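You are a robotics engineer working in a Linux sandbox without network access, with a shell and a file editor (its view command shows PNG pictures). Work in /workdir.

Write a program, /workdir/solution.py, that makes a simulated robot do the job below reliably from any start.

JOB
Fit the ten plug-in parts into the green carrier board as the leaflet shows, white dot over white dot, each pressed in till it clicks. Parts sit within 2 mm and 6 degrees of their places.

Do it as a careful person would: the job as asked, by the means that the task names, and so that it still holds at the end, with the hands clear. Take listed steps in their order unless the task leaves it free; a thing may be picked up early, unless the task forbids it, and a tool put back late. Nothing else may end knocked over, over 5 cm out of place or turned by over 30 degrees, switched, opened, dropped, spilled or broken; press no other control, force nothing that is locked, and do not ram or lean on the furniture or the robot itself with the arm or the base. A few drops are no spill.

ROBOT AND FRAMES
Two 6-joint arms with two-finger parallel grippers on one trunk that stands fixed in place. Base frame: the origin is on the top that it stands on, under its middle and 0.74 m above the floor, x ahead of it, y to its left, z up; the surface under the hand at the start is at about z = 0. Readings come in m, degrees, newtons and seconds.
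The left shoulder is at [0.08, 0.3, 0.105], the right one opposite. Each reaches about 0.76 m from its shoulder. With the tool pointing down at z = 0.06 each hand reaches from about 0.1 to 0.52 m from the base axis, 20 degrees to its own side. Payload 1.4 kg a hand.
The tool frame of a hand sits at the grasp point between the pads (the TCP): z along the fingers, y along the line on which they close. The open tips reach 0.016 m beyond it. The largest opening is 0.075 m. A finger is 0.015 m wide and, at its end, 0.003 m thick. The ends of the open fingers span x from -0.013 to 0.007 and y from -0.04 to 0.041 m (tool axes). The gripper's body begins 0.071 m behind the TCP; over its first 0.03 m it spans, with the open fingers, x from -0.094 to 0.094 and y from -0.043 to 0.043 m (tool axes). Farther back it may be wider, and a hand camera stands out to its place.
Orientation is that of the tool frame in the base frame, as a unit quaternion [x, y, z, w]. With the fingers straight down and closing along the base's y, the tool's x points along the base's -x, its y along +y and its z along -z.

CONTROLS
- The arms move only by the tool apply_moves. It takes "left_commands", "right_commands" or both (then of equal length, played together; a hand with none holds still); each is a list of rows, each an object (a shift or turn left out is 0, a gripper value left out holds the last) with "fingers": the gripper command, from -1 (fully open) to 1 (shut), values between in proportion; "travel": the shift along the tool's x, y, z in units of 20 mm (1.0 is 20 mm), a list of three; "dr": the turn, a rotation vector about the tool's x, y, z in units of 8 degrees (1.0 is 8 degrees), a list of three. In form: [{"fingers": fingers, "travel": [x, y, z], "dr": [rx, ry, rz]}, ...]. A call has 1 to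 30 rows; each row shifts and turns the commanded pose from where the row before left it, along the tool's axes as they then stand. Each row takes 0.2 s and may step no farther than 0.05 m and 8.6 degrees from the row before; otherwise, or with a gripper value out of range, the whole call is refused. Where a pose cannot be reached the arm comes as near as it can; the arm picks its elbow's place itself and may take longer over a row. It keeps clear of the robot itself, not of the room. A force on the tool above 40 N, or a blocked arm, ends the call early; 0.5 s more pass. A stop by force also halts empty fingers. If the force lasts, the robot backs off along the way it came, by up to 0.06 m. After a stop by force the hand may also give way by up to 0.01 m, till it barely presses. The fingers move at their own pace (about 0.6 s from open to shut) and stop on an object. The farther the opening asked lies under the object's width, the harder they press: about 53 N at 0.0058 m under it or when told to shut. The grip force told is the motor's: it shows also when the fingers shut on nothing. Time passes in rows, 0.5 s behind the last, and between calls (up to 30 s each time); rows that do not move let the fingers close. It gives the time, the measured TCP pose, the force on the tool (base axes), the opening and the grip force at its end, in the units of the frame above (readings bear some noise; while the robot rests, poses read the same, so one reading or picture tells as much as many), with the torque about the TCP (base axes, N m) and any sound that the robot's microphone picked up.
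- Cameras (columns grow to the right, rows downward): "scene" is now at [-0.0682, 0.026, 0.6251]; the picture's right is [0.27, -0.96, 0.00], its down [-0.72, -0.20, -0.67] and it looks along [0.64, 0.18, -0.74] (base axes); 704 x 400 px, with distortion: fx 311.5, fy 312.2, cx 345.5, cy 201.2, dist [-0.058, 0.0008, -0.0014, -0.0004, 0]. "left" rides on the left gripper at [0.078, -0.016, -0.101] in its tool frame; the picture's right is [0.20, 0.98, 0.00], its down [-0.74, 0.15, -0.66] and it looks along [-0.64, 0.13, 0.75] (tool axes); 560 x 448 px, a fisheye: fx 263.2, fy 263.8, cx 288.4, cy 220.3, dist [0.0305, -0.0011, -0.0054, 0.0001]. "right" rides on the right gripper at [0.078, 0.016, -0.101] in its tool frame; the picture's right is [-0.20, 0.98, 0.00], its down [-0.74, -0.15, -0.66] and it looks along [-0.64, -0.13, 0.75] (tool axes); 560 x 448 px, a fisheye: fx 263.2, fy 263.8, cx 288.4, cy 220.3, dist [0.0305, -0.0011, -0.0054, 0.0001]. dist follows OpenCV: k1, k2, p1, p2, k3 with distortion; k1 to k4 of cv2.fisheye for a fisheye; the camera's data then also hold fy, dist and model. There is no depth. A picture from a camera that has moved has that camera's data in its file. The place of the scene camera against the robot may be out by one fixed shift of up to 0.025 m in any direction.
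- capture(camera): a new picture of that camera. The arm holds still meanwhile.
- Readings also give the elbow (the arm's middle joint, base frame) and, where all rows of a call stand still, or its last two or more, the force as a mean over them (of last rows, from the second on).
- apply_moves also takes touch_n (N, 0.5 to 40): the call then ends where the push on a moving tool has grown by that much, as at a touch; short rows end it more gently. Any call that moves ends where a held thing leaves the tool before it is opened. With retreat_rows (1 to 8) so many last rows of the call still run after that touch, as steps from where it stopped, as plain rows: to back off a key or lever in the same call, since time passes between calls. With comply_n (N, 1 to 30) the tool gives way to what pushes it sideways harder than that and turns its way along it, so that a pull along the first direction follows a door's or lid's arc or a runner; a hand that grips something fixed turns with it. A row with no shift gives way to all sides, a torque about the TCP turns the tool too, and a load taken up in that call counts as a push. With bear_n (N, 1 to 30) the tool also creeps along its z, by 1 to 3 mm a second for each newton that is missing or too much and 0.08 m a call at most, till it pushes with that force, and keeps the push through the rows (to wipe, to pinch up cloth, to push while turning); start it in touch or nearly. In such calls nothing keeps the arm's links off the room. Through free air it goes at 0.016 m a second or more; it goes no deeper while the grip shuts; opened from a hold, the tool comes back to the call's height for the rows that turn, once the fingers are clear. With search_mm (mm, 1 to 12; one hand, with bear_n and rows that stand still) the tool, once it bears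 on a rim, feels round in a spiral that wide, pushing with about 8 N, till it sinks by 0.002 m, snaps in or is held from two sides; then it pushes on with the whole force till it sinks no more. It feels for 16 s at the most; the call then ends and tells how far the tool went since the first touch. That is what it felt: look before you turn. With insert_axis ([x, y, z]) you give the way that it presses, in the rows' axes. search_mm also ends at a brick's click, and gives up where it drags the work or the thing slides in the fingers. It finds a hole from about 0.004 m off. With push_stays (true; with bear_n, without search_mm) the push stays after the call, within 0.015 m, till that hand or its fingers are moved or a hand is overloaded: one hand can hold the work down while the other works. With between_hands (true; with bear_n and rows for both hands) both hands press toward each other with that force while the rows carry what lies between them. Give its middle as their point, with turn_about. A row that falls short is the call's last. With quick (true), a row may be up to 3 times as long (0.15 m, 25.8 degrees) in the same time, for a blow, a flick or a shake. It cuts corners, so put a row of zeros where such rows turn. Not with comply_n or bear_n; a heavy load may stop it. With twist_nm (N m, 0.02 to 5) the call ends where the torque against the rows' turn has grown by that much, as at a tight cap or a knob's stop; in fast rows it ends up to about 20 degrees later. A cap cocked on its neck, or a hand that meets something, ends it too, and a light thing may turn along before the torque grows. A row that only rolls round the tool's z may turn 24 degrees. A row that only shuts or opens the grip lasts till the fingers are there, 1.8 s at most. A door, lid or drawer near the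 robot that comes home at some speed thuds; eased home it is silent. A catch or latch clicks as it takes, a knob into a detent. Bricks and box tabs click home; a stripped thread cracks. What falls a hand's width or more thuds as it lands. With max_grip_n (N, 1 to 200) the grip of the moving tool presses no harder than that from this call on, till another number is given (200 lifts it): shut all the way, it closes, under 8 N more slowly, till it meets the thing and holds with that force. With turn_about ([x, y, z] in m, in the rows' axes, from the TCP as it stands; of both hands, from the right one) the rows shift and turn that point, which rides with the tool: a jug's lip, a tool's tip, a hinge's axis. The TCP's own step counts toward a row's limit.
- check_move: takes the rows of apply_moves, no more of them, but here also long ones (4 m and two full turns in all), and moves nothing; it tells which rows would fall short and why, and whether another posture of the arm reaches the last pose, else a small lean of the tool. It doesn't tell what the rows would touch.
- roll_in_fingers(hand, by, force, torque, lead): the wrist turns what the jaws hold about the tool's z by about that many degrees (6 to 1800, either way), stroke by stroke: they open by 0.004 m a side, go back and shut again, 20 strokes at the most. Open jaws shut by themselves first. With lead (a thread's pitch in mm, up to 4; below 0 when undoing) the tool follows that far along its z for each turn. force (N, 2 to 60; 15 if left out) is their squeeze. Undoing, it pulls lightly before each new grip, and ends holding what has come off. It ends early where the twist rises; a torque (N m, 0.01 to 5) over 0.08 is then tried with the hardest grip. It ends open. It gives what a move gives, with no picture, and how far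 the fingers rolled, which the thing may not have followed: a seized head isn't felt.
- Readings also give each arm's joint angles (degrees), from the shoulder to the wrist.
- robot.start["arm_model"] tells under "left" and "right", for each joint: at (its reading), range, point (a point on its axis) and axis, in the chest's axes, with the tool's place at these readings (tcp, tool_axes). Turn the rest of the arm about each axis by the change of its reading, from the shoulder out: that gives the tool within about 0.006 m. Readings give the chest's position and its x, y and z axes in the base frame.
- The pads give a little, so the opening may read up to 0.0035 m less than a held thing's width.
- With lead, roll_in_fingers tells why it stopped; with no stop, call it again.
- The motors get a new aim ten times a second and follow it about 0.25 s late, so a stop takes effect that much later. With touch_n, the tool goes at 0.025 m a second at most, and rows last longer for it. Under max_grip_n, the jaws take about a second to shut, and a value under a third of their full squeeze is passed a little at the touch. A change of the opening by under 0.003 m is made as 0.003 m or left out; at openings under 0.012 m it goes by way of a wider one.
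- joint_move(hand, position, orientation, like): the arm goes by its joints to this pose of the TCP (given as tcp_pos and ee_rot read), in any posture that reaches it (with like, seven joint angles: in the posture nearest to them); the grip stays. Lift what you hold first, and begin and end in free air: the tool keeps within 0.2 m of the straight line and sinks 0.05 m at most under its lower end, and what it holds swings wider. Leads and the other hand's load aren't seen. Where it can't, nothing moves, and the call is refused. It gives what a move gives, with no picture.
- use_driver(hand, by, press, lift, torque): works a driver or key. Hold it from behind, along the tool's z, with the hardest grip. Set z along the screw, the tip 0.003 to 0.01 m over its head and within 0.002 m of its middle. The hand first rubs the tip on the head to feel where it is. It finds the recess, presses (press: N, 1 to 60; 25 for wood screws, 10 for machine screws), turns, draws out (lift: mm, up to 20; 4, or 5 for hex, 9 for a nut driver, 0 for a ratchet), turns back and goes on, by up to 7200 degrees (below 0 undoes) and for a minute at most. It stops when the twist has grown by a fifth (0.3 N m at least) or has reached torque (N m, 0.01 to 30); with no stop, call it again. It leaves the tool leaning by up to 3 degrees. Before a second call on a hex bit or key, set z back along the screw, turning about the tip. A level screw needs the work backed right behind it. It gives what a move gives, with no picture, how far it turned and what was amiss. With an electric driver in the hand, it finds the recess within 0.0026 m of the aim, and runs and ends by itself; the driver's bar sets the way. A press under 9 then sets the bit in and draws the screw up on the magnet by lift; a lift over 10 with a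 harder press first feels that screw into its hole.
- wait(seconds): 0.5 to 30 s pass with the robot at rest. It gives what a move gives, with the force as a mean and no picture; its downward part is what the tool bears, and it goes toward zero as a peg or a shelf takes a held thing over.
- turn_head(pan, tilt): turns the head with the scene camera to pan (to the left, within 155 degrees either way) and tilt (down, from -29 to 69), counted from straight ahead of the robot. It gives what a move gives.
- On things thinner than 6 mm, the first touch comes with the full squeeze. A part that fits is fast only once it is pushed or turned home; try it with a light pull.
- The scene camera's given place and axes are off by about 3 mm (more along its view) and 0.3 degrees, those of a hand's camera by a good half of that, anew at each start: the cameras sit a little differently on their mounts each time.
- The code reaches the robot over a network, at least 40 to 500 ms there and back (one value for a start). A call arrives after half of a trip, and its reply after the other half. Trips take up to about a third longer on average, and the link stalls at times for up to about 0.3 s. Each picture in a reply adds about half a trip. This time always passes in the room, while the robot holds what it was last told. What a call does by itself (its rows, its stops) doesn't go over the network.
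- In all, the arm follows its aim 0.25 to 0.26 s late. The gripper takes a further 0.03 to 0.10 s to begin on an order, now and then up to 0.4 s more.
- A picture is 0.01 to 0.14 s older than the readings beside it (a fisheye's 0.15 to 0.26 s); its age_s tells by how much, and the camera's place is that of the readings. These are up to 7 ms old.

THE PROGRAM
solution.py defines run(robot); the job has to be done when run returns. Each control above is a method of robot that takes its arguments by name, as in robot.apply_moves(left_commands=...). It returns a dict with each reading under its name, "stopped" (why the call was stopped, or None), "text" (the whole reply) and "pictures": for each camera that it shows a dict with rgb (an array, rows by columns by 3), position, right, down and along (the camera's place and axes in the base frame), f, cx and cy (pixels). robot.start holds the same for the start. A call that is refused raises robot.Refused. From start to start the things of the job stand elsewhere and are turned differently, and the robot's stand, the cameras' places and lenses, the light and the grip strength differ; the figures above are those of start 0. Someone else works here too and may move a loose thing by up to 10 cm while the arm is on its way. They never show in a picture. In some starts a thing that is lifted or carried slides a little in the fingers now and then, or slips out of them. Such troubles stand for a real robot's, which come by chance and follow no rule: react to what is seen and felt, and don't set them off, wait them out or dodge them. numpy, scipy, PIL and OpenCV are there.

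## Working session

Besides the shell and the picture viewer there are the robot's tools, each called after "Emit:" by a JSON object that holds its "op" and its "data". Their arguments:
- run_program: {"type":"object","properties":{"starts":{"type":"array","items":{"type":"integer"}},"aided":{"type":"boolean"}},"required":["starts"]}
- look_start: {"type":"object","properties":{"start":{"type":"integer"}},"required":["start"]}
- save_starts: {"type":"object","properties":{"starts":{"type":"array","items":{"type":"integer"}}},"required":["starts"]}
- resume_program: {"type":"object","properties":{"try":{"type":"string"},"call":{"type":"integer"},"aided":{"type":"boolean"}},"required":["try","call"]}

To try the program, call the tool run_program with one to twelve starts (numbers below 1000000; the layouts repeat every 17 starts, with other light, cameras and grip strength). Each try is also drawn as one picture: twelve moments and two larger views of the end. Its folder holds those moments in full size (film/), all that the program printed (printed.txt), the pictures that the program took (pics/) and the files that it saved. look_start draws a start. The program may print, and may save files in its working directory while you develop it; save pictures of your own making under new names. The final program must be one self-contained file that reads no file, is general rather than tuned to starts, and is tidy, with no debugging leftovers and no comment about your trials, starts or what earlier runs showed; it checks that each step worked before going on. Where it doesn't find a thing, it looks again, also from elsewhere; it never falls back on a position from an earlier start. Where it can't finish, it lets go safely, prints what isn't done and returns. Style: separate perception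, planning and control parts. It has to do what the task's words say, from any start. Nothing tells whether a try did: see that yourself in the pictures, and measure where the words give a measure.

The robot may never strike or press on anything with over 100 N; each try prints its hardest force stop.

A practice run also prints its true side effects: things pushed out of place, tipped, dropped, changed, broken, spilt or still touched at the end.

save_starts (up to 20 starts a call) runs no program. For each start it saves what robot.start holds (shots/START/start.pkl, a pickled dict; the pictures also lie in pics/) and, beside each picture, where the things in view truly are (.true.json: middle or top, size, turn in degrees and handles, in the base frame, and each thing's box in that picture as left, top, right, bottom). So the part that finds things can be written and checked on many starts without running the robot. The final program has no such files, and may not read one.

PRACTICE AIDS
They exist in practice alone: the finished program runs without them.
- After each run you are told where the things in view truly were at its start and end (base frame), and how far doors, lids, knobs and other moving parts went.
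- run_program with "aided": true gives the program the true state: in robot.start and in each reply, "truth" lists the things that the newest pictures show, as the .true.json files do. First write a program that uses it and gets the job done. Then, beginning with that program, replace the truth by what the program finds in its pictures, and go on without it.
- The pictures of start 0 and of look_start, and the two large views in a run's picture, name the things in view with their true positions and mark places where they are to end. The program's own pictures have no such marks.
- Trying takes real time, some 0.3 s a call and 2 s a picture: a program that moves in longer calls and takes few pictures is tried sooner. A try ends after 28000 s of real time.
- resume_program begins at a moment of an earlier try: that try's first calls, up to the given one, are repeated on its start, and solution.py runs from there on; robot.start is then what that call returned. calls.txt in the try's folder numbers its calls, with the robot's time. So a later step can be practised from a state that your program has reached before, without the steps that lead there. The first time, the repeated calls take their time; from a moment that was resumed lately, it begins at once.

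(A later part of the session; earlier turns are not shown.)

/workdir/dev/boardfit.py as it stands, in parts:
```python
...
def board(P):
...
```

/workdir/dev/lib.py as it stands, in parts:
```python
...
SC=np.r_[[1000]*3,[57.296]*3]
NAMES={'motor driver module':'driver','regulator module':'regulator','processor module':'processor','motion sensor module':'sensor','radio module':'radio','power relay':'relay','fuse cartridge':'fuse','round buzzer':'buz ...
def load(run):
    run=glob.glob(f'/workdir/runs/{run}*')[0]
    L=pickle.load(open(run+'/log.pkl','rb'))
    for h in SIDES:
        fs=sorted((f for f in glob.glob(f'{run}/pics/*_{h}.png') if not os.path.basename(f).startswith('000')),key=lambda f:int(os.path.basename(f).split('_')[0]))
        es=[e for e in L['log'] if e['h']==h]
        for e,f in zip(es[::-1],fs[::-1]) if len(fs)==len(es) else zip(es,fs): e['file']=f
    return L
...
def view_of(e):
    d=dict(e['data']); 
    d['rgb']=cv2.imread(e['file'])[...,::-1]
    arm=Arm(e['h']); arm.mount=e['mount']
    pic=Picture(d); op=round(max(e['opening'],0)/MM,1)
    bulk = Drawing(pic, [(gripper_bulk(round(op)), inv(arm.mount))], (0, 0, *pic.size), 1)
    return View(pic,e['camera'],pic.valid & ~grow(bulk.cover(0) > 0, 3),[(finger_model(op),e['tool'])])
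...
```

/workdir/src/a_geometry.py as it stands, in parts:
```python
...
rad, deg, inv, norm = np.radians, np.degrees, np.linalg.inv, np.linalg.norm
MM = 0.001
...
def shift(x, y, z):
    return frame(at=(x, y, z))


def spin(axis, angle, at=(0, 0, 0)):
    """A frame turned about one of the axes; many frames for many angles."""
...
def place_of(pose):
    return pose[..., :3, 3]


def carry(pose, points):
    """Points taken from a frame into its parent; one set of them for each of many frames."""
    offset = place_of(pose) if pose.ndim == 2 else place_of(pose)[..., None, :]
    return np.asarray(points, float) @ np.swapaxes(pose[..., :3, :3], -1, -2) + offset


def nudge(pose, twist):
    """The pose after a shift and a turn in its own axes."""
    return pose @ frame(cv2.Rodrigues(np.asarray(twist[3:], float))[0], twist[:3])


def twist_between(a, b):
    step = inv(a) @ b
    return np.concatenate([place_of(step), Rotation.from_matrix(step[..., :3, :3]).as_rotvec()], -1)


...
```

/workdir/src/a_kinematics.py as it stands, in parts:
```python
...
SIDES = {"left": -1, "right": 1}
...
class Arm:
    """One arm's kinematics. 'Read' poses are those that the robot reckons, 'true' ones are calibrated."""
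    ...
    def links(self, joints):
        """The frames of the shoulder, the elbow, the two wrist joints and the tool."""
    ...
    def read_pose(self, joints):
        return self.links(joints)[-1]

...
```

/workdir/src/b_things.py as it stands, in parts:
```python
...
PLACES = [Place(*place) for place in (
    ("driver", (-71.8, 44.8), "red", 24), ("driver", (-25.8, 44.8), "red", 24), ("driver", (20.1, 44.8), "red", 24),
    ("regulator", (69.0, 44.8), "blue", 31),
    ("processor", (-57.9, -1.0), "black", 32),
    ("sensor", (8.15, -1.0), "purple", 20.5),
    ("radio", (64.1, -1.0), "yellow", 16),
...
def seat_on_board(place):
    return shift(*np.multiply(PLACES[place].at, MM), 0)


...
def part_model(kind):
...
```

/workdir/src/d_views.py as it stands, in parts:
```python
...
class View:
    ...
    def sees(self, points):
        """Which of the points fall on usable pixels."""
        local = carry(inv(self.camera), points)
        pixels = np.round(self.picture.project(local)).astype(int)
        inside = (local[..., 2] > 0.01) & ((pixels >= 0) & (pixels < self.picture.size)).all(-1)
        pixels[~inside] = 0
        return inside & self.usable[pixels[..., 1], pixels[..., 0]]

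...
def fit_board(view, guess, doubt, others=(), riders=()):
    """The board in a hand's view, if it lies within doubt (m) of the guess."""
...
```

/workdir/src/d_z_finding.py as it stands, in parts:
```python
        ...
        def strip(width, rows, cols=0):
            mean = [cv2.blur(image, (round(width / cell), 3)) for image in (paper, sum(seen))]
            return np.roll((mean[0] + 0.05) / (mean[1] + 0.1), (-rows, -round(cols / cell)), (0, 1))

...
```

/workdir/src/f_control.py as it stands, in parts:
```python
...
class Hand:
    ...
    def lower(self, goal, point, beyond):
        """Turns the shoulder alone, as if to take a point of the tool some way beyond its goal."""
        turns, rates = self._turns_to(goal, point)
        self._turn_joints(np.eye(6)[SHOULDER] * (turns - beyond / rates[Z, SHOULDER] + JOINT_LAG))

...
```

View /workdir/tmp/ov.png

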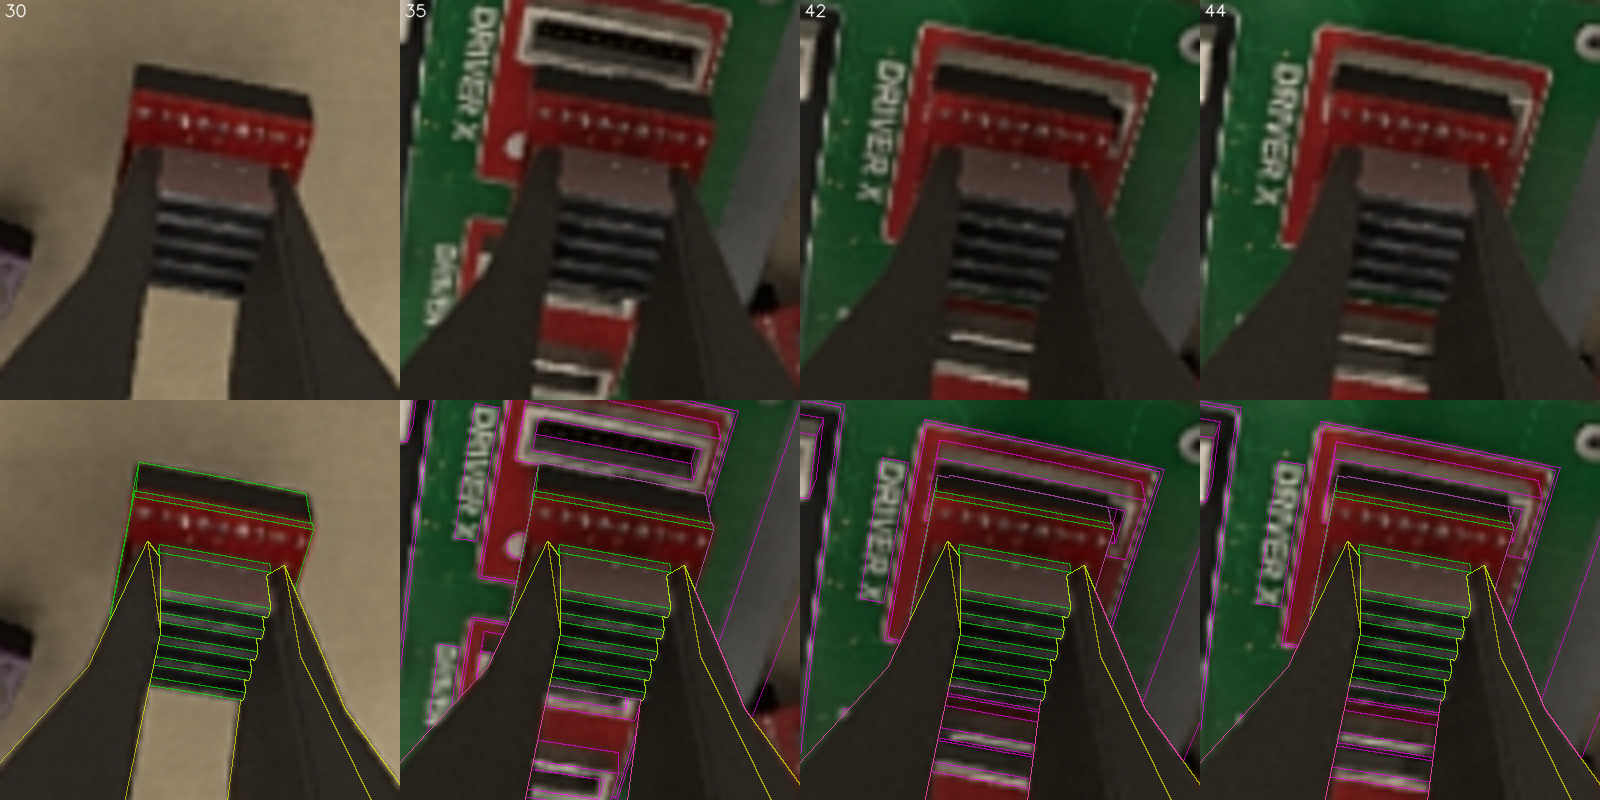

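```bash
cd /workdir/dev && cat > land.py <<'E'
# per grasp: first landing OFF, and OFF after the click
import re,sys,glob
for run in sys.argv[1:]:
  for f in sorted(glob.glob(f'/workdir/runs/{run}*/printed.txt')):
    print(f.split('/')[-2]); state=None
    for l in open(f):
        l=re.sub(' +',' ',l)
        if '=====' in l: head=l.split('===== ')[1].strip(); 
        if ' plan ' in l and 'no plan' not in l: plan=' '.join(l.split(' plan ')[1].split()[:2])
        if 'seen exactly' in l: vs=l.split('vs truth')[-1].split('yaw')[0] if 'vs truth' in l else ''
        if 'grasped' in l: state=dict(n=l.split()[0][1:],offs=[],k=0,snap=False,fin=None,b=None); 
        if state is None: continue
        if 'LANDED' in l: state['k']+=1; state['want']=True
        if 'snap' in l: state['snap']=True
        if 'socket b' in l:
            o=eval(l.split('OFF')[1])
            if state['b'] is None: state['b']=l.split('socket b')[1].split(']')[0]+']'
            if state['snap']: state['fin']=o
            elif state.get('want'): state['offs'].append(o[:3]); state['want']=False
        if state['fin'] or 'SETBACK' in l:
            if state['k']: print(f"{state['n']:>5} {head:32} {plan:8} {vs:16} b{state['b']:24} n={state['k']} first {state['offs'][:1]} fin {state['fin']}")
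            state=None
E
python land.py 022 024
```

```text
022_start6
   43 0 driver [384.2 164.3 10.4]      left 6    [ 1. 2. -1.]    b 0.78 [-2.9 -0.3 0.7]    n=7 first [[-0.7, 0.4, 4.9]] fin None
  157 0 driver [386.1 166.1 10.4]      left 1    [-1. 1. -1.]    b 0.93 [-0.3 -1.2 -0.9]   n=1 first [[-0.0, -0.6, 1.7]] fin [0.3, -0.3, 0.7, -0.1, -0.7, 0.1]
  185 1 driver [ 197.7 -150.5 10.4]    right 1   [-0. -1. -1.]   b 0.92 [0.1 0.4 0.5]      n=1 first [[0.1, 0.2, 0.8]] fin [-0.7, 0.7, -0.6, 0.7, 2.3, -0.2]
  217 2 driver [ 128.7 -169.1 10.4]    right 1   [-1. -0. -1.]   b 0.92 [ 0.6 -0.2 -0. ]   n=2 first [[0.6, -1.3, 4.9]] fin [0.0, 0.9, -1.0, -0.7, -0.6, -0.1]
  280 3 regulator [160. -80. 10.]      right 7   [ 0. -0. -0.]   b 0.85 [1.4 0.6 0.4]      n=7 first [[0.3, -1.0, 3.2]] fin None
  396 3 regulator [161.1 -80.3 9.9]    right 7   [ 1. -1. -0.]   b 0.85 [ 0.6 -0.3 0.7]    n=1 first [[-1.8, 0.1, -1.6]] fin [-1.9, 0.4, -2.7, 1.4, 0.1, 0.2]
  426 4 processor [170. -15.5 7. ]     left 6    [-0. -1. -0.]   b 0.75 [-2.8 0.1 0.6]     n=7 first [[-0.3, -0.1, 4.3]] fin None
  545 4 processor [170.9 -15.5 7. ]    right 7   [ 1. -1. -0.]   b 0.88 [ 0.6 -0.5 0.3]    n=1 first [[-0.2, -0.1, 0.6]] fin [-0.7, 0.3, -0.8, 1.3, 1.9, 0.0]
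  579 5 sensor [262.9 209.9 9. ]       left 1    [-1. 1. -0.]    b 0.90 [-1.4 -0.4 -0.3]   n=1 first [[-0.3, -1.3, 2.5]] fin [0.3, -1.1, 1.3, -1.2, -1.8, 0.1]
  608 6 radio [ 474.6 -104.1 9.5]      right 7   [ 0. 0. -0.]    b 0.80 [ 0.6 0.1 -0.5]    n=1 first [[0.3, -0.2, 2.2]] fin [0.1, -0.1, 1.3, 0.1, -0.2, 0.2]
  633 9 buzzer [ 219.3 -218.5 8.5]     right 1   [ 1. -1. -0.]   b 0.78 [ 1.2 0.3 -0.9]    n=1 first [[-0.4, -0.4, 2.2]] fin [-0.1, -0.3, 0.9, -1.6, 0.6, 0.3]
  680 7 relay [ 320. -320. 12.5]       right 0   [-0. -0. -1.]   b 0.82 [ 0.3 -0.5 0.7]    n=1 first [[-0.0, 0.4, 1.2]] fin [0.4, 0.3, 0.4, -0.2, -1.6, 0.3]
  740 8 fuse [200. 40. 10.1]           left 7    [1. 1. 0.]      b 0.83 [-1.2 0.6 -0.6]    n=1 first [[1.2, 0.2, 1.8]] fin [1.2, -0.0, 0.6, -0.6, -0.5, 0.0]
024_start13
   29 0 driver [338.7 396.7 10.4]      left 6    [ 1. 2. -1.]    b 0.75 [-2.1 0.8 1.5]     n=3 first [[-1.3, -0.3, 3.3]] fin [-1.2, -0.7, 1.2, -0.1, 1.2, -0.1]
   82 1 driver [182.3 93.6 10.4]       left 7    [ 0. -1. -1.]   b 0.83 [-0.2 0.4 0.3]     n=4 first [[0.2, -0.8, 3.1]] fin [0.4, -0.1, -0.5, -0.8, -1.3, 0.1]
  144 2 driver [336.7 -78.5 10.4]      left 1    [-2. -2. -1.]   b 0.91 [ 0.2 -0. 0.9]     n=7 first [[0.2, -0.8, 2.0]] fin None
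  250 2 driver [335.2 -83.7 10.4]      left 1    [-1. -0. -1.]   b 0.92 [0.2 0.3 0.6]      n=7 first [[0.3, -1.5, 2.8]] fin None
  385 2 driver [342. -81.3 10.5]       left 1    [-1. 0. -1.]    b 0.92 [-0.5 0.3 0.5]     n=7 first [[-0.3, -1.7, 2.9]] fin None
  524 2 driver [345.7 -81.2 10.5]      left 1    [-0. -1. -1.]   b 0.92 [-0.1 0.2 0.7]     n=7 first [[-0.4, -1.7, 2.7]] fin None
  629 2 driver [346.8 -80.8 10.5]      left 1    [-2. -2. -1.]   b 0.91 [-0.4 0.6 0.8]     n=7 first [[-0.5, -1.1, 2.1]] fin None
  760 2 driver [350.6 -80.1 10.4]      left 1    [-0. -1. -1.]   b 0.92 [0.3 0.6 0.7]      n=7 first [[0.2, -1.0, 2.6]] fin None
  880 2 driver [351.5 -80. 10.4]       left 1    [-1. -2. -1.]   b 0.91 [ 0.4 -0.6 0.8]    n=7 first [[0.5, -1.4, 2.9]] fin None
 1007 3 regulator [180.1 368.1 9.9]    left 6    [-1. -0. -0.]   b 0.88 [0. 0.4 1.1]       n=1 first [[0.3, 0.5, 3.8]] fin [0.6, 0.1, -1.1, 0.9, 0.1, -0.1]
 1056 4 processor [400. 320. 7.]       left 6    [-1. -0. -0.]   b 0.74 [-1. -0.4 1.2]     n=2 first [[1.4, 0.1, 4.7]] fin [0.7, -0.4, 0.2, -0.9, 0.8, 0.2]
 1095 5 sensor [242.3 293.7 9. ]       left 6    [-0. 0. -0.]    b 0.87 [ 0.6 -0.2 0.4]    n=1 first [] fin [0.5, -0.1, -0.1, -1.5, 1.0, -0.1]
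 1158 6 radio [240. -40. 9.6]          left 6    [ 0. -3. -0.]   b 0.88 [0.2 0.8 0.8]      n=1 first [[1.4, 0.2, -1.7]] fin [1.7, 0.4, -2.7, 0.0, 0.7, 0.1]
 1187 9 buzzer [ 372.2 -156.6 9. ]     right 7   [-0. -3. -0.]   b 0.83 [ 0.9 -0. -0.4]    n=1 first [[0.6, -1.7, 4.1]] fin [0.8, -1.5, 3.6, -0.5, -2.7, 0.3]
024_start20
   32 0 driver [423.6 378.2 10.4]      left 1    [-2. 2. -1.]    b 0.91 [-0.6 -1.5 -0.6]   n=1 first [[0.1, -0.1, 1.6]] fin [0.2, 0.0, 0.6, -0.3, -0.1, 0.3]
   93 1 driver [160. -40. 10.4]        left 1    [ 2. -5. -1.]   b 0.92 [-1.2 0. -0.5]     n=2 first [[0.2, -0.7, 3.5]] fin [-0.0, 0.4, -0.1, -0.6, 0.4, 0.1]
  167 2 driver [120. 80. 10.4]         left 1    [ 1. -5. -1.]   b 0.91 [-0.5 -0.4 -0.1]   n=2 first [[0.2, -1.0, 4.3]] fin [0.3, 0.9, -0.2, -0.0, -0.2, -0.1]
  211 3 regulator [299.3 330.6 10. ]   left 6    [-2. 0. -0.]    b 0.83 [-0.5 -0.2 0.4]    n=1 first [[-0.0, -0.0, 1.0]] fin [0.1, 0.1, -0.0, 0.7, -0.2, 0.0]
  259 4 processor [120. -80. 7.]       left 6    [ 5. -4. -0.]   b 0.79 [-2.5 -0.5 0.9]    n=7 first [[-0.4, -1.2, 3.0]] fin None
  382 4 processor [123.2 -79.4 7. ]    left 6    [ 4. -4. -0.]   b 0.78 [-2. -0.6 0.5]     n=3 first [[-0.2, -1.0, 3.3]] fin [-0.9, -0.5, 1.1, -0.9, 1.8, -0.1]
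  462 5 sensor [200. 120. 9.]          left 6    [ 1. -2. -0.]   b 0.84 [-0.4 -0.7 -0.1]   n=1 first [[0.4, -0.1, 0.2]] fin [0.6, -0.0, -0.7, -0.3, 0.8, 0.1]
  492 6 radio [352.2 263.4 9.5]        left 6    [ 1. -1. -0.]   b 0.85 [ 0. -0.4 0.5]     n=1 first [] fin [-0.4, -0.5, 1.7, -0.8, 1.0, -0.1]
  517 9 buzzer [205.8 -62.7 8.5]       right 1   [ 1. -1. -0.]   b 0.78 [0.9 0.2 0.4]      n=1 first [[0.1, -0.0, 1.3]] fin [0.3, 0.2, -0.0, -1.1, -0.8, 0.3]
  591 7 relay [119.8 -75.7 12.5]       left 7    [ 2. -7. -1.]   b 0.76 [-1.4 -1.1 0.2]    n=7 first [[0.2, 1.1, 1.0]] fin None
  707 7 relay [121.5 -84.8 12.5]       left 0    [ 6. -5. -1.]   b 0.86 [-0.2 -0.2 -1. ]   n=1 first [[0.6, -1.1, -1.9]] fin [0.4, -1.4, -2.6, 1.7, -1.3, -0.1]
  801 8 fuse [360. 318. 10.1]          left 6    [-2. -1. 0.]    b 0.82 [ 0.6 -0.4 -0.4]   n=1 first [[-0.2, 0.1, 7.0]] fin None
  830 8 fuse [356.9 319.3 10. ]        left 0    [-1. -0. 0.]    b 0.84 [ 0.4 -0.8 -0.4]   n=1 first [[-0.0, 1.1, 2.2]] fin [-0.2, 0.8, 1.2, 1.3, -0.5, -0.0]
024_start8
   28 0 driver [298.8 546.4 10.4]      left 6    [-1. 3. -1.]    b 0.80 [-2.2 0.5 1.3]     n=7 first [[0.2, -2.1, 1.3]] fin None
  138 0 driver [298.3 549.8 10.4]      left 6    [-2. 3. -1.]    b 0.79 [-2.2 0.4 1.5]     n=7 first [[-0.3, -2.2, 1.2]] fin None
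  251 0 driver [298.2 550.5 10.4]      left 6    [-2. 3. -1.]    b 0.79 [-2.5 0.4 1.2]     n=7 first [[-0.3, -1.8, 0.3]] fin None
  357 0 driver [308.1 92.7 10.4]       left 1    [ 1. -1. -1.]   b 0.90 [-0.7 -0.6 0.3]    n=2 first [[-0.8, -1.4, 3.6]] fin [0.1, 0.4, 0.1, 0.2, -0.0, 0.2]
  399 1 driver [298.2 551.3 10.4]      left 6    [-0. 2. -1.]    b 0.84 [-0.1 0.1 -0. ]    n=2 first [[-0.8, -0.4, 3.7]] fin [-0.1, 0.2, -0.3, -0.2, 1.4, -0.0]
  514 4 processor [349.1 17.9 7. ]     left 6    [ 1. -2. -0.]   b 0.80 [-1.9 -0.1 0.7]    n=7 first [[0.2, -1.7, 2.4]] fin None
  620 4 processor [350.5 16.9 7. ]     left 6    [ 2. -1. -0.]   b 0.79 [-2. 0.2 0.9]      n=7 first [[-0.2, -1.2, 2.9]] fin None
  734 4 processor [350.9 16.4 7. ]     left 6    [ 1. -2. -0.]   b 0.80 [-2.4 -0.3 0.7]    n=7 first [[-0.6, -1.5, 2.9]] fin None
  852 4 processor [351.9 15.3 7. ]     left 6    [ 1. -1. -0.]   b 0.79 [-1.9 -0. 0.9]     n=7 first [[-0.2, -1.8, 2.8]] fin None
  959 4 processor [352.3 14.1 7. ]     left 6    [ 1. -2. -0.]   b 0.79 [-1.7 -0.2 0.9]    n=7 first [[0.4, -1.5, 2.6]] fin None
 1066 4 processor [352.8 13.1 7. ]     left 6    [ 1. -2. -0.]   b 0.80 [-1.8 -0. 1. ]     n=3 first [[-0.0, -1.5, 2.9]] fin [2.0, -0.0, -4.5, -1.8, 0.6, -0.2]
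 1128 5 sensor [324.3 602.4 9. ]       left 6    [-1. 3. 0.]     b 0.85 [-0.2 -0.3 -0.3]   n=7 first [[-0.7, -1.6, 2.3]] fin None
```

```bash
cd /workdir/dev && cat k1.py k3.py | head -120; grep -h "calibrated\|set up" ../runs/02[24]*/printed.txt
```

```text
from lib import *
run=sys.argv[1]; L=load(run); out=[]
mv={m['n']:m for m in L['moves']}
seen=[]
for e in L['log']:
    if e['h']=='plan' or 'file' not in e: continue
    if e['tag']=='socket':
        if e['n']>700 : continue
        out.append(dict(n=e['n'],h=e['h'],q=e['joints'],cam=inv(e['board'])@e['camera'],tag='socket',a=0.8,mount=e['mount'])); continue
    if 700<e['n']<2500: continue
    v=view_of(e)
    if e['tag']=='look':
        out.append(dict(n=e['n'],h=e['h'],q=e['joints'],part=inv(e['camera'])@e['pose'],kind=e['kind'],truth=e['truth'],tag='look',a=e['score'],mount=e['mount'],est=e['pose']))
    vis=v.sees(carry(e['wboard'],[(x,y,0) for x in (-.09,0,.09) for y in (-.06,0,.06)])).sum()
    if vis<4: continue
    riders=[(part_model(PLACES[p].kind),seat_on_board(p)) for p in e['seated']]
    f=fit_board(v,e['wboard'],0.03 if e['n']<40 else 0.015,riders=riders)
    if f.pose is None: print(e['n'],'none',vis); continue
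    out.append(dict(n=e['n'],h=e['h'],q=e['joints'],cam=inv(f.pose)@e['camera'],tag=e['tag'],a=f.agreement,info=f.information,mount=e['mount']))
    print(e['n'],e['h'],e['tag'],vis,round(f.agreement,2),(twist_between(e['wboard'],f.pose)*SC).round(1),flush=True)
pickle.dump(out,open(f'kin_{run}.pkl','wb'))
from lib import *
D=pickle.load(open('kin_021.pkl','rb')); S=pickle.load(open('../shots/6/start.pkl','rb'))
arms={h:Arm(h) for h in SIDES}
cal=Calibration({a:np.delete(rad(S[f'{h}_joint angles']),2) for h,a in arms.items()},spin(Z,-np.pi/2,(0.3316,-0.0184,0.018)))
for h in ('right','left'):
    B=[d for d in D if d['h']==h and 'cam' in d and d['n']<40]
    arms[h].mount=[d for d in D if d['h']==h][-1]['mount']
    for d in B: cal.add(arms[h],d['q'],inv(d['cam']))
    print(h,place_of(cal.board)*1000,deg(heading(cal.board)),[(place_of(a.base_error)*1000).round(1) for a in arms.values()],deg(arms[h].joint_errors))
for d in D:
    if 'part' in d and d['a']>0.5:
        a=arms[d['h']]; C=a.true_pose(d['q'])@a.mount; m=part_model(d['kind']); pose=C@d['part']; mid=carry(pose,m.middle); z=carry(pose,m.outline)[:,2].min()
        o=place_of(C); hit=o+(mid-o)*(mid[2]-z-o[2])/(mid[2]-o[2])
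        t=min((t for t in d['truth'] if NAMES.get(t['name'])==d['kind']),key=lambda t:norm(t['centre']-mid))
        print(d['n'],d['h'],d['kind'],((hit-t['centre'])*1000).round(1),round(z*1000,1))
pickle.dump(arms,open('arms_021.pkl','wb'))
[20 61s] calibrated right [-0.39  0.15  0.51  0.24 -1.74 -2.94] [  79.6   15.5 -101.7]
[20 61s] set up [314.9 -10.   18. ] y-90.0 [-16.4   8.5  -7.1] [522.  -8.   0.] y0.0
[36 126s] calibrated left [ 0.09 -0.    0.04  3.38  0.95  1.65] [ 75.5 -15.7 -97.8]
[19 61s] calibrated left [-0.01  0.01 -0.49  1.86 -0.48  2.12] [  77.   -14.1 -100.2]
[19 61s] set up [315.8 140.4  18. ] y-90.3 [ -4.8 -14.8  -5. ] [518. 144.   0.] y0.0
[1128 1529s] calibrated right [-0.25  0.68 -0.49 -1.1  -0.   -3.32] [  77.1   14.6 -100.3]
[22 71s] calibrated left [-0.2   0.26 -0.29  2.12  1.86 -4.65] [  75.8  -15.7 -101.9]
[22 71s] set up [317.8  87.8  18. ] y-89.8 [-8.3 14.  -8.3] [522.  72.   0.] y0.0
[65 165s] calibrated right [-0.43  0.24  0.81  3.08  0.29  0.47] [  78.3   15.5 -100.2]
[19 60s] calibrated left [ 0.29  0.1  -0.48 -2.47  1.62 -1.56] [  77.1  -17.2 -101.4]
[19 60s] set up [316.1 290.1  18. ] y-89.9 [  7.5 -10.5  -3.3] [518.6 322.5   0. ] y-1.5
```

```bash
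cd /workdir/dev && cat > k5.py <<'E'
from lib import *
import re
run=sys.argv[1]; L=load(run); out=[]
txt=open(glob.glob(f'/workdir/runs/{run}*/printed.txt')[0]).read()
bears={int(m) for m in re.findall(r"\[(\d+) \d+s\] +call \w+ \d+ \{'bear",txt)}
for e in L['log']:
    if e['h']=='plan' or 'file' not in e: continue
    if e['tag']=='socket':
        if e['n']-1 in bears or e['n']-2 in bears: continue
        out.append(dict(n=e['n'],h=e['h'],q=e['joints'],cam=inv(e['board'])@e['camera'],tag='socket',a=0.8,mount=e['mount'])); continue
    if e['tag']=='look':
        out.append(dict(n=e['n'],h=e['h'],q=e['joints'],part=inv(e['camera'])@e['pose'],kind=e['kind'],truth=e['truth'],tag='look',a=e['score'],mount=e['mount'],est=e['pose']))
    if e['tag'] in('held','lost'): continue
    v=view_of(e)
    vis=v.sees(carry(e['wboard'],[(x,y,0) for x in (-.09,0,.09) for y in (-.06,0,.06)])).sum()
    if vis<5: continue
    riders=[(part_model(PLACES[p].kind),seat_on_board(p)) for p in e['seated']]
    f=fit_board(v,e['wboard'],0.03 if e['n']<70 else 0.015,riders=riders)
    if f.pose is None: continue
    out.append(dict(n=e['n'],h=e['h'],q=e['joints'],cam=inv(f.pose)@e['camera'],tag=e['tag'],a=f.agreement,info=f.information,mount=e['mount']))
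pickle.dump(out,open(f'kin_{run}.pkl','wb')); print(run,len(out))
E
(python k5.py 022; python k5.py 024_start8) & (python k5.py 024_start20; python k5.py 024_start13); wait
```

```text
024_start20 87
024_start13 110
022 113
024_start8 108
```

```bash
cd /workdir/dev && cat > k6.py <<'E'
from lib import *
BY={'022':-0.0098,'024_start20':0.0902,'024_start13':0.1402,'024_start8':0.2902}
ST={'022':6,'024_start20':3,'024_start13':13,'024_start8':8}
def data(run,h):
    D=[d for d in pickle.load(open(f'kin_{run}.pkl','rb')) if d['h']==h]
    B=[];P=[]
    for d in D:
        if 'cam' in d:
            if not any(norm(d['q']-b['q'])<rad(6) for b in B): B.append(d)
        elif d['a']>0.7:
            m=part_model(d['kind']); mid=carry(d['est'],m.middle)
            t=min((t for t in d['truth'] if NAMES.get(t['name'])==d['kind']),key=lambda t:norm(t['centre']-mid),default=None)
            if t is None or norm(t['centre']-mid)>0.012 or any(norm(d['q']-b['q'])<rad(6) for b in P): continue
            d['true']=np.r_[t['centre'][:2],mid[2]]; d['local']=carry(d['part'],m.middle); P.append(d)
    return B,P,D[-1]['mount']
def grav(arm,q):
    # rough gravity torques on the joints
    sh,el,wr,ro,to=arm.links(q); pts=[(place_of(sh)+place_of(el))/2,(place_of(el)+place_of(wr))/2,place_of(ro),(place_of(ro)*2+place_of(to))/3]; ms=[1.4,1.0,0.7,0.7]
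    T=np.zeros(q.shape)
    for j,(fr,ax,first) in {1:(sh,Y,0),2:(el,Y,1),3:(wr,Y,2)}.items():
        for p,m in list(zip(pts,ms))[first:]: T[...,j]+=(np.cross(p-place_of(fr),[0,0,-9.8*m])*fr[...,:3,ax]).sum(-1)
    return T
SPEC=dict(base=[15*MM]*3,joint=rad([2.5]*6),tshift=[1*MM]*3,trot=rad([.15]*3),TSHIFT=[10*MM]*3,TROT=rad([4]*3),tilt=rad([1,1]),gain=[.02]*6,grav=rad([.3,.3,.5]),sjoint=rad([.5]*6),sbase=[2*MM]*3)
def pose(arm,q,p):
    qq=q+p.get('joint',0)+p.get('sjoint',0)+p.get('gain',0)*(q-np.array([0,.45,1.35,1.36,1.57,0]))
    if 'grav' in p: qq=qq+(grav(arm,q)-grav(arm,np.array([0,.45,1.35,1.36,1.57,0])))*np.r_[0,p['grav'],0,0]
    T=arm.read_pose(qq)
    z=np.zeros(3)
    T=T@nudge(np.eye(4),np.r_[p.get('tshift',z)+p.get('TSHIFT',z),p.get('trot',z)+p.get('TROT',z)])
    return shift(*arm.foot)@nudge(np.eye(4),np.r_[p.get('base',z)+p.get('sbase',z),p.get('tilt',z[:2]),0])@shift(*-arm.foot)@T
def resid(arm,B,P,board,p):
    rb=twist_between(pose(arm,np.array([d['q'] for d in B]),p),board@np.array([d['cam'] for d in B])@inv(arm.mount))
    C=pose(arm,np.array([d['q'] for d in P]),p)@arm.mount
    o=place_of(C); ray=(C[:,:3,:3]@np.array([d['local'] for d in P])[...,None])[...,0]; t=np.array([d['true'] for d in P])
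    rp=(o+ray*((t[:,2]-o[:,2])/ray[:,2])[:,None]-t)[:,:2]
    return rb,rp
def fit(arm,B,P,board,names,useP=True,fixed={}):
    sp=np.concatenate([SPEC[n] for n in names]); cut=np.cumsum([len(SPEC[n]) for n in names])[:-1]
    un=lambda x:{**fixed,**dict(zip(names,np.split(x*sp,cut)))}
    def f(x):
        rb,rp=resid(arm,B,P,board,un(x)); return np.r_[x,(rb/np.r_[[.7*MM]*3,[rad(.2)]*3]).ravel(),rp.ravel()/(.6*MM)*useP]
    r=least_squares(f,np.zeros(len(sp)),loss='soft_l1'); return un(r.x),r.cost
if __name__=='__main__':
  for run in BY:
    for h in SIDES:
        try: B,P,mount=data(run,h)
        except IndexError: continue
        if len(B)<5 or len(P)<3: continue
        arm=Arm(h); arm.mount=mount; board=spin(Z,-np.pi/2,(0.3162,BY[run],0.018))
        print(run,h,len(B),len(P))
        for names in (['base','joint','tshift','trot'],['joint','tshift','trot'],['TSHIFT','TROT','sjoint'],['joint','TSHIFT','trot'],['joint','TSHIFT','TROT'],['base','joint','TSHIFT','TROT'],['base','joint','tshift','trot','grav'],['base','joint','tshift','trot','tilt'],['base','joint','tshift','trot','gain'],['joint','TSHIFT','TROT','grav']):
            p,c=fit(arm,B,P,board,names); rb,rp=resid(arm,B,P,board,p)
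            print(f"  {'+'.join(names):32} cost {c:6.1f} rms",(np.sqrt((rb**2).mean(0))*SC).round(2),(np.sqrt((rp**2).mean(0))*1000).round(1),{k:(v*(1000 if k.lower() in('base','tshift') else 100 if k=='gain' else 57.3)).round(1).tolist() for k,v in p.items() if k in(names[0],names[-1]) and k!='trot'})
E
python k6.py
```

```text
022 left 25 8
  base+joint+tshift+trot           cost  111.2 rms [0.9  0.88 1.16 0.36 0.47 0.19] [0.8 0.8] {'base': [13.5, -0.1, -5.3]}
  joint+tshift+trot                cost  315.6 rms [2.45 2.6  2.39 0.65 0.46 0.26] [3.4 4.9] {'joint': [-1.4, 1.6, -1.9, 3.4, 1.0, 0.4]}
  TSHIFT+TROT+sjoint               cost  326.3 rms [2.47 2.52 2.4  0.66 0.46 0.27] [3.4 4.9] {'TSHIFT': [0.1, -1.8, -0.3], 'sjoint': [-1.4, 1.6, -1.7, 3.2, 0.9, 0.0]}
  joint+TSHIFT+trot                cost  314.9 rms [2.45 2.57 2.39 0.65 0.46 0.26] [3.4 4.9] {'joint': [-1.4, 1.6, -1.8, 3.4, 1.0, 0.4]}
  joint+TSHIFT+TROT                cost  313.7 rms [2.46 2.56 2.39 0.65 0.46 0.27] [3.4 4.9] {'joint': [-1.4, 1.6, -1.8, 3.3, 0.9, 0.2], 'TROT': [-0.3, 0.0, -0.2]}
  base+joint+TSHIFT+TROT           cost  108.9 rms [0.89 0.87 1.17 0.36 0.46 0.19] [0.8 0.8] {'base': [13.5, -0.3, -5.5], 'TROT': [-0.1, -0.1, -1.3]}
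  base+joint+tshift+trot+grav      cost  103.3 rms [0.86 0.92 1.06 0.33 0.46 0.18] [0.7 0.7] {'base': [13.6, -0.0, -5.0], 'grav': [0.0, -0.2, 0.9]}
  base+joint+tshift+trot+tilt      cost  106.4 rms [0.87 0.87 1.12 0.32 0.43 0.18] [0.8 0.7] {'base': [13.3, 0.0, -5.8], 'tilt': [-0.6, -0.4]}
  base+joint+tshift+trot+gain      cost  104.8 rms [0.9  0.89 1.06 0.33 0.47 0.18] [0.7 0.6] {'base': [13.4, 0.2, -7.1], 'gain': [-0.2, 0.5, 0.0, -1.1, 0.1, 0.1]}
  joint+TSHIFT+TROT+grav           cost  288.1 rms [2.27 2.32 1.54 0.61 0.48 0.23] [3.  5.4] {'joint': [-1.4, 1.7, -2.2, 3.4, 0.9, 0.2], 'grav': [-0.1, 0.1, 1.2]}
022 right 42 8
  base+joint+tshift+trot           cost  136.7 rms [0.68 0.54 1.05 0.29 0.43 0.19] [0.6 0.4] {'base': [4.2, 0.2, -0.5]}
  joint+tshift+trot                cost  196.7 rms [0.87 1.05 1.16 0.38 0.46 0.21] [0.9 1.8] {'joint': [-1.0, 0.8, -0.5, 0.6, -1.8, -3.5]}
  TSHIFT+TROT+sjoint               cost  198.4 rms [0.86 1.03 1.18 0.38 0.46 0.21] [0.9 1.8] {'TSHIFT': [0.4, -2.1, -2.1], 'sjoint': [-1.0, 0.8, -0.5, 0.6, -1.8, -0.0]}
  joint+TSHIFT+trot                cost  195.3 rms [0.86 1.04 1.18 0.38 0.46 0.21] [0.9 1.8] {'joint': [-1.0, 0.9, -0.5, 0.6, -1.8, -3.5]}
  joint+TSHIFT+TROT                cost  192.9 rms [0.87 1.04 1.18 0.38 0.45 0.21] [0.9 1.8] {'joint': [-1.0, 0.9, -0.5, 0.6, -1.8, -1.0], 'TROT': [0.0, -0.4, -2.5]}
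  base+joint+TSHIFT+TROT           cost  131.2 rms [0.68 0.54 1.05 0.29 0.43 0.19] [0.6 0.4] {'base': [4.3, 0.2, -0.6], 'TROT': [0.0, -0.5, -2.2]}
  base+joint+tshift+trot+grav      cost  131.4 rms [0.65 0.51 0.91 0.28 0.44 0.19] [0.7 0.6] {'base': [4.5, 0.3, -1.4], 'grav': [0.0, -0.2, 0.5]}
  base+joint+tshift+trot+tilt      cost  134.7 rms [0.68 0.56 1.05 0.28 0.42 0.19] [0.6 0.6] {'base': [4.1, -0.0, -0.7], 'tilt': [0.3, -0.2]}
  base+joint+tshift+trot+gain      cost  126.6 rms [0.64 0.52 0.91 0.27 0.42 0.18] [0.6 0.7] {'base': [3.9, -0.2, -3.2], 'gain': [-0.4, 0.8, 0.4, -0.2, 0.3, 0.1]}
  joint+TSHIFT+TROT+grav           cost  187.3 rms [0.82 0.94 1.06 0.38 0.46 0.2 ] [1.  1.7] {'joint': [-1.0, 0.9, -0.6, 0.6, -1.8, -1.0], 'grav': [-0.0, -0.3, 0.7]}
024_start20 left 28 19
  base+joint+tshift+trot           cost  132.0 rms [0.98 0.82 0.86 0.32 0.48 0.13] [1.3 1.3] {'base': [8.7, -5.0, -2.2]}
  joint+tshift+trot                cost  417.9 rms [1.31 3.02 1.97 0.28 0.49 0.17] [3.4 6.2] {'joint': [0.2, 1.6, -2.2, 2.5, 1.9, -4.5]}
  TSHIFT+TROT+sjoint               cost  424.2 rms [1.33 3.12 1.84 0.28 0.48 0.17] [3.5 6.2] {'TSHIFT': [-1.7, 3.0, 4.1], 'sjoint': [0.2, 1.5, -2.3, 2.7, 1.9, -0.1]}
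  joint+TSHIFT+trot                cost  414.0 rms [1.35 3.13 1.8  0.28 0.49 0.17] [3.5 6.2] {'joint': [0.2, 1.5, -2.4, 2.8, 1.9, -4.5]}
  joint+TSHIFT+TROT                cost  411.6 rms [1.35 3.14 1.8  0.28 0.48 0.17] [3.5 6.2] {'joint': [0.2, 1.5, -2.5, 2.9, 1.9, -1.2], 'TROT': [-0.1, -0.4, 3.3]}
  base+joint+TSHIFT+TROT           cost  126.7 rms [0.96 0.81 0.85 0.33 0.47 0.13] [1.3 1.2] {'base': [8.8, -5.0, -3.4], 'TROT': [-0.1, -0.5, 3.0]}
  base+joint+tshift+trot+grav      cost  121.5 rms [1.03 0.74 0.83 0.29 0.47 0.14] [1.2 1. ] {'base': [8.9, -5.3, -3.6], 'grav': [0.1, -0.1, 0.7]}
  base+joint+tshift+trot+tilt      cost  100.0 rms [1.2  0.88 0.8  0.28 0.31 0.15] [0.9 0.6] {'base': [7.4, -4.8, -0.6], 'tilt': [-0.1, -0.9]}
  base+joint+tshift+trot+gain      cost  120.9 rms [1.02 0.75 0.86 0.3  0.46 0.13] [1.1 1. ] {'base': [9.4, -5.5, -6.8], 'gain': [0.2, 1.6, 0.3, -0.8, 0.2, -0.0]}
  joint+TSHIFT+TROT+grav           cost  398.4 rms [1.19 2.84 1.45 0.34 0.53 0.13] [3.4 6.2] {'joint': [0.2, 1.5, -2.7, 2.8, 1.9, -1.2], 'grav': [-0.1, -0.3, 1.2]}
024_start20 right 8 3
  base+joint+tshift+trot           cost   48.1 rms [1.15 1.19 1.6  0.37 0.4  0.14] [1.5 1.6] {'base': [15.2, 2.4, -5.0]}
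  joint+tshift+trot                cost  116.7 rms [2.44 2.05 3.23 0.49 0.39 0.16] [1.9 7.9] {'joint': [-1.6, 2.5, -2.4, 3.9, 0.5, -0.4]}
  TSHIFT+TROT+sjoint               cost  129.5 rms [2.47 2.17 3.11 0.47 0.42 0.16] [2.1 7.6] {'TSHIFT': [1.4, -0.4, -0.1], 'sjoint': [-1.6, 2.5, -2.1, 3.6, 0.4, -0.0]}
  joint+TSHIFT+trot                cost  115.4 rms [2.17 2.59 3.16 0.49 0.4  0.16] [1.6 7.8] {'joint': [-1.6, 2.4, -2.9, 4.5, 0.5, -0.4]}
  joint+TSHIFT+TROT                cost  113.0 rms [2.24 2.65 3.26 0.42 0.42 0.15] [1.5 7.7] {'joint': [-1.6, 2.5, -3.1, 4.7, 0.4, -0.1], 'TROT': [0.5, -0.3, -0.3]}
  base+joint+TSHIFT+TROT           cost   45.6 rms [1.17 1.12 1.56 0.36 0.42 0.14] [1.7 1.6] {'base': [15.2, 2.9, -5.5], 'TROT': [0.4, -0.2, 0.7]}
  base+joint+tshift+trot+grav      cost   47.8 rms [1.07 1.24 1.59 0.38 0.39 0.14] [1.3 1.7] {'base': [14.7, 2.0, -4.8], 'grav': [-0.0, 0.1, -0.2]}
  base+joint+tshift+trot+tilt      cost   36.8 rms [1.18 1.23 0.8  0.29 0.35 0.14] [1.1 0.6] {'base': [15.3, 2.6, -5.9], 'tilt': [0.2, -1.1]}
  base+joint+tshift+trot+gain      cost   45.6 rms [1.13 1.2  1.56 0.37 0.38 0.16] [1.1 1.6] {'base': [16.1, 4.0, -4.8], 'gain': [0.7, 0.1, -0.3, -0.4, -1.0, -0.2]}
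  joint+TSHIFT+TROT+grav           cost   99.9 rms [1.77 3.01 1.83 0.53 0.4  0.16] [2.  6.6] {'joint': [-1.6, 2.9, -3.0, 5.0, 0.3, -0.2], 'grav': [-0.2, 0.1, -1.3]}
024_start13 left 21 10
  base+joint+tshift+trot           cost   85.8 rms [0.87 0.42 1.21 0.32 0.47 0.17] [0.9 0.6] {'base': [5.9, 2.8, -2.2]}
  joint+tshift+trot                cost  168.2 rms [2.38 1.28 1.45 0.34 0.48 0.15] [2.2 2.8] {'joint': [-0.9, 0.7, -1.0, 1.5, -0.6, 1.5]}
  TSHIFT+TROT+sjoint               cost  171.0 rms [2.38 1.29 1.44 0.34 0.47 0.15] [2.2 2.8] {'TSHIFT': [-0.4, -2.2, 1.1], 'sjoint': [-0.9, 0.7, -1.0, 1.5, -0.5, 0.0]}
  joint+TSHIFT+trot                cost  167.1 rms [2.4  1.28 1.42 0.34 0.48 0.15] [2.1 2.8] {'joint': [-0.9, 0.7, -1.1, 1.7, -0.6, 1.5]}
  joint+TSHIFT+TROT                cost  165.4 rms [2.4  1.28 1.43 0.33 0.47 0.15] [2.1 2.8] {'joint': [-0.9, 0.7, -1.1, 1.7, -0.6, 0.5], 'TROT': [-0.1, -0.3, -1.0]}
  base+joint+TSHIFT+TROT           cost   81.5 rms [0.86 0.4  1.21 0.32 0.47 0.17] [0.9 0.6] {'base': [6.0, 2.8, -2.8], 'TROT': [-0.1, -0.4, -1.6]}
  base+joint+tshift+trot+grav      cost   80.7 rms [0.69 0.53 1.18 0.34 0.45 0.15] [0.7 0.6] {'base': [6.2, 2.7, -2.8], 'grav': [0.1, -0.0, 0.5]}
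  base+joint+tshift+trot+tilt      cost   75.5 rms [0.79 0.53 1.2  0.28 0.4  0.17] [0.8 0.5] {'base': [5.5, 3.1, -2.1], 'tilt': [-0.1, -0.5]}
  base+joint+tshift+trot+gain      cost   80.1 rms [0.65 0.48 1.17 0.35 0.45 0.14] [0.7 0.6] {'base': [6.1, 2.7, -5.2], 'gain': [-0.1, 0.6, -0.2, -1.0, 0.5, 0.1]}
  joint+TSHIFT+TROT+grav           cost  162.8 rms [2.37 1.25 1.36 0.33 0.49 0.15] [2.  2.8] {'joint': [-0.9, 0.6, -1.1, 1.6, -0.6, 0.5], 'grav': [-0.0, 0.0, 0.7]}
024_start13 right 7 3
  base+joint+tshift+trot           cost   32.4 rms [1.35 0.31 0.93 0.25 0.56 0.19] [0.3 1. ] {'base': [-5.1, 4.0, -3.0]}
  joint+tshift+trot                cost   49.2 rms [1.61 1.16 1.18 0.49 0.55 0.2 ] [1.5 0.8] {'joint': [0.9, 0.2, 0.5, -1.6, 0.1, -2.3]}
  TSHIFT+TROT+sjoint               cost   50.8 rms [1.66 1.2  1.18 0.47 0.51 0.2 ] [1.3 0.7] {'TSHIFT': [-0.9, -1.2, -1.5], 'sjoint': [0.9, 0.3, 0.4, -1.5, 0.1, -0.0]}
  joint+TSHIFT+trot                cost   47.9 rms [1.66 1.15 1.2  0.49 0.55 0.2 ] [1.3 0.8] {'joint': [0.9, 0.3, 0.6, -1.7, 0.1, -2.3]}
  joint+TSHIFT+TROT                cost   46.9 rms [1.67 1.17 1.28 0.46 0.51 0.2 ] [1.3 0.8] {'joint': [0.9, 0.3, 0.6, -1.7, 0.2, -0.7], 'TROT': [0.0, -0.3, -1.7]}
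  base+joint+TSHIFT+TROT           cost   30.7 rms [1.34 0.31 0.95 0.25 0.53 0.19] [0.3 1. ] {'base': [-4.9, 4.0, -3.3], 'TROT': [0.1, -0.2, -2.2]}
  base+joint+tshift+trot+grav      cost   31.6 rms [1.37 0.31 1.02 0.25 0.54 0.2 ] [0.3 0.8] {'base': [-4.6, 4.3, -3.3], 'grav': [0.1, -0.1, 0.1]}
  base+joint+tshift+trot+tilt      cost   25.1 rms [1.34 0.36 0.42 0.21 0.55 0.18] [0.3 0.4] {'base': [-4.9, 3.3, -2.1], 'tilt': [-0.0, -0.7]}
  base+joint+tshift+trot+gain      cost   29.9 rms [1.43 0.28 1.07 0.19 0.55 0.17] [0.3 0.5] {'base': [-6.1, 3.4, -4.3], 'gain': [-0.4, 0.5, 0.1, -1.4, 0.3, -0.0]}
  joint+TSHIFT+TROT+grav           cost   45.0 rms [1.68 1.12 1.49 0.44 0.48 0.21] [1.2 0.5] {'joint': [0.9, 0.1, 0.7, -1.7, 0.2, -0.7], 'grav': [0.1, -0.4, -0.1]}
024_start8 left 22 6
  base+joint+tshift+trot           cost  188.8 rms [4.18 1.89 4.66 0.55 0.42 0.34] [0.7 1.2] {'base': [-10.1, -2.6, 1.3]}
  joint+tshift+trot                cost  336.4 rms [2.66 3.11 6.14 0.57 0.41 0.34] [6.  3.1] {'joint': [1.0, -2.1, 3.0, -3.5, 1.7, -1.0]}
  TSHIFT+TROT+sjoint               cost  345.9 rms [2.68 3.07 6.09 0.57 0.41 0.35] [6.  3.1] {'TSHIFT': [-0.9, 1.2, -5.0], 'sjoint': [1.0, -2.1, 3.0, -3.6, 1.7, -0.0]}
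  joint+TSHIFT+trot                cost  331.9 rms [2.68 3.07 6.08 0.57 0.41 0.34] [6.  3.1] {'joint': [1.0, -2.1, 3.2, -3.7, 1.7, -1.0]}
  joint+TSHIFT+TROT                cost  329.2 rms [2.68 3.07 6.07 0.57 0.41 0.34] [6.  3.1] {'joint': [1.1, -2.1, 3.2, -3.7, 1.7, -0.3], 'TROT': [-0.1, -0.5, 0.7]}
  base+joint+TSHIFT+TROT           cost  185.7 rms [4.16 1.89 4.66 0.55 0.41 0.35] [0.7 1.2] {'base': [-10.0, -2.7, 1.1], 'TROT': [-0.1, -0.5, 1.0]}
  base+joint+tshift+trot+grav      cost  175.5 rms [4.11 1.9  4.47 0.54 0.41 0.33] [0.4 0.6] {'base': [-10.0, -2.7, 1.8], 'grav': [0.1, 0.1, 0.5]}
  base+joint+tshift+trot+tilt      cost  146.1 rms [4.38 2.1  3.34 0.29 0.34 0.34] [0.9 0.6] {'base': [-11.3, -2.5, 0.5], 'tilt': [-0.2, -1.1]}
  base+joint+tshift+trot+gain      cost  160.7 rms [3.74 1.76 4.39 0.55 0.37 0.23] [0.8 0.8] {'base': [-11.1, -2.5, -0.8], 'gain': [-0.6, -0.4, -1.1, -1.1, 1.6, 0.1]}
  joint+TSHIFT+TROT+grav           cost  318.2 rms [2.68 3.19 5.34 0.56 0.44 0.34] [5.1 4.2] {'joint': [1.0, -1.7, 3.4, -4.0, 1.6, -0.3], 'grav': [0.2, 0.0, 0.3]}
```

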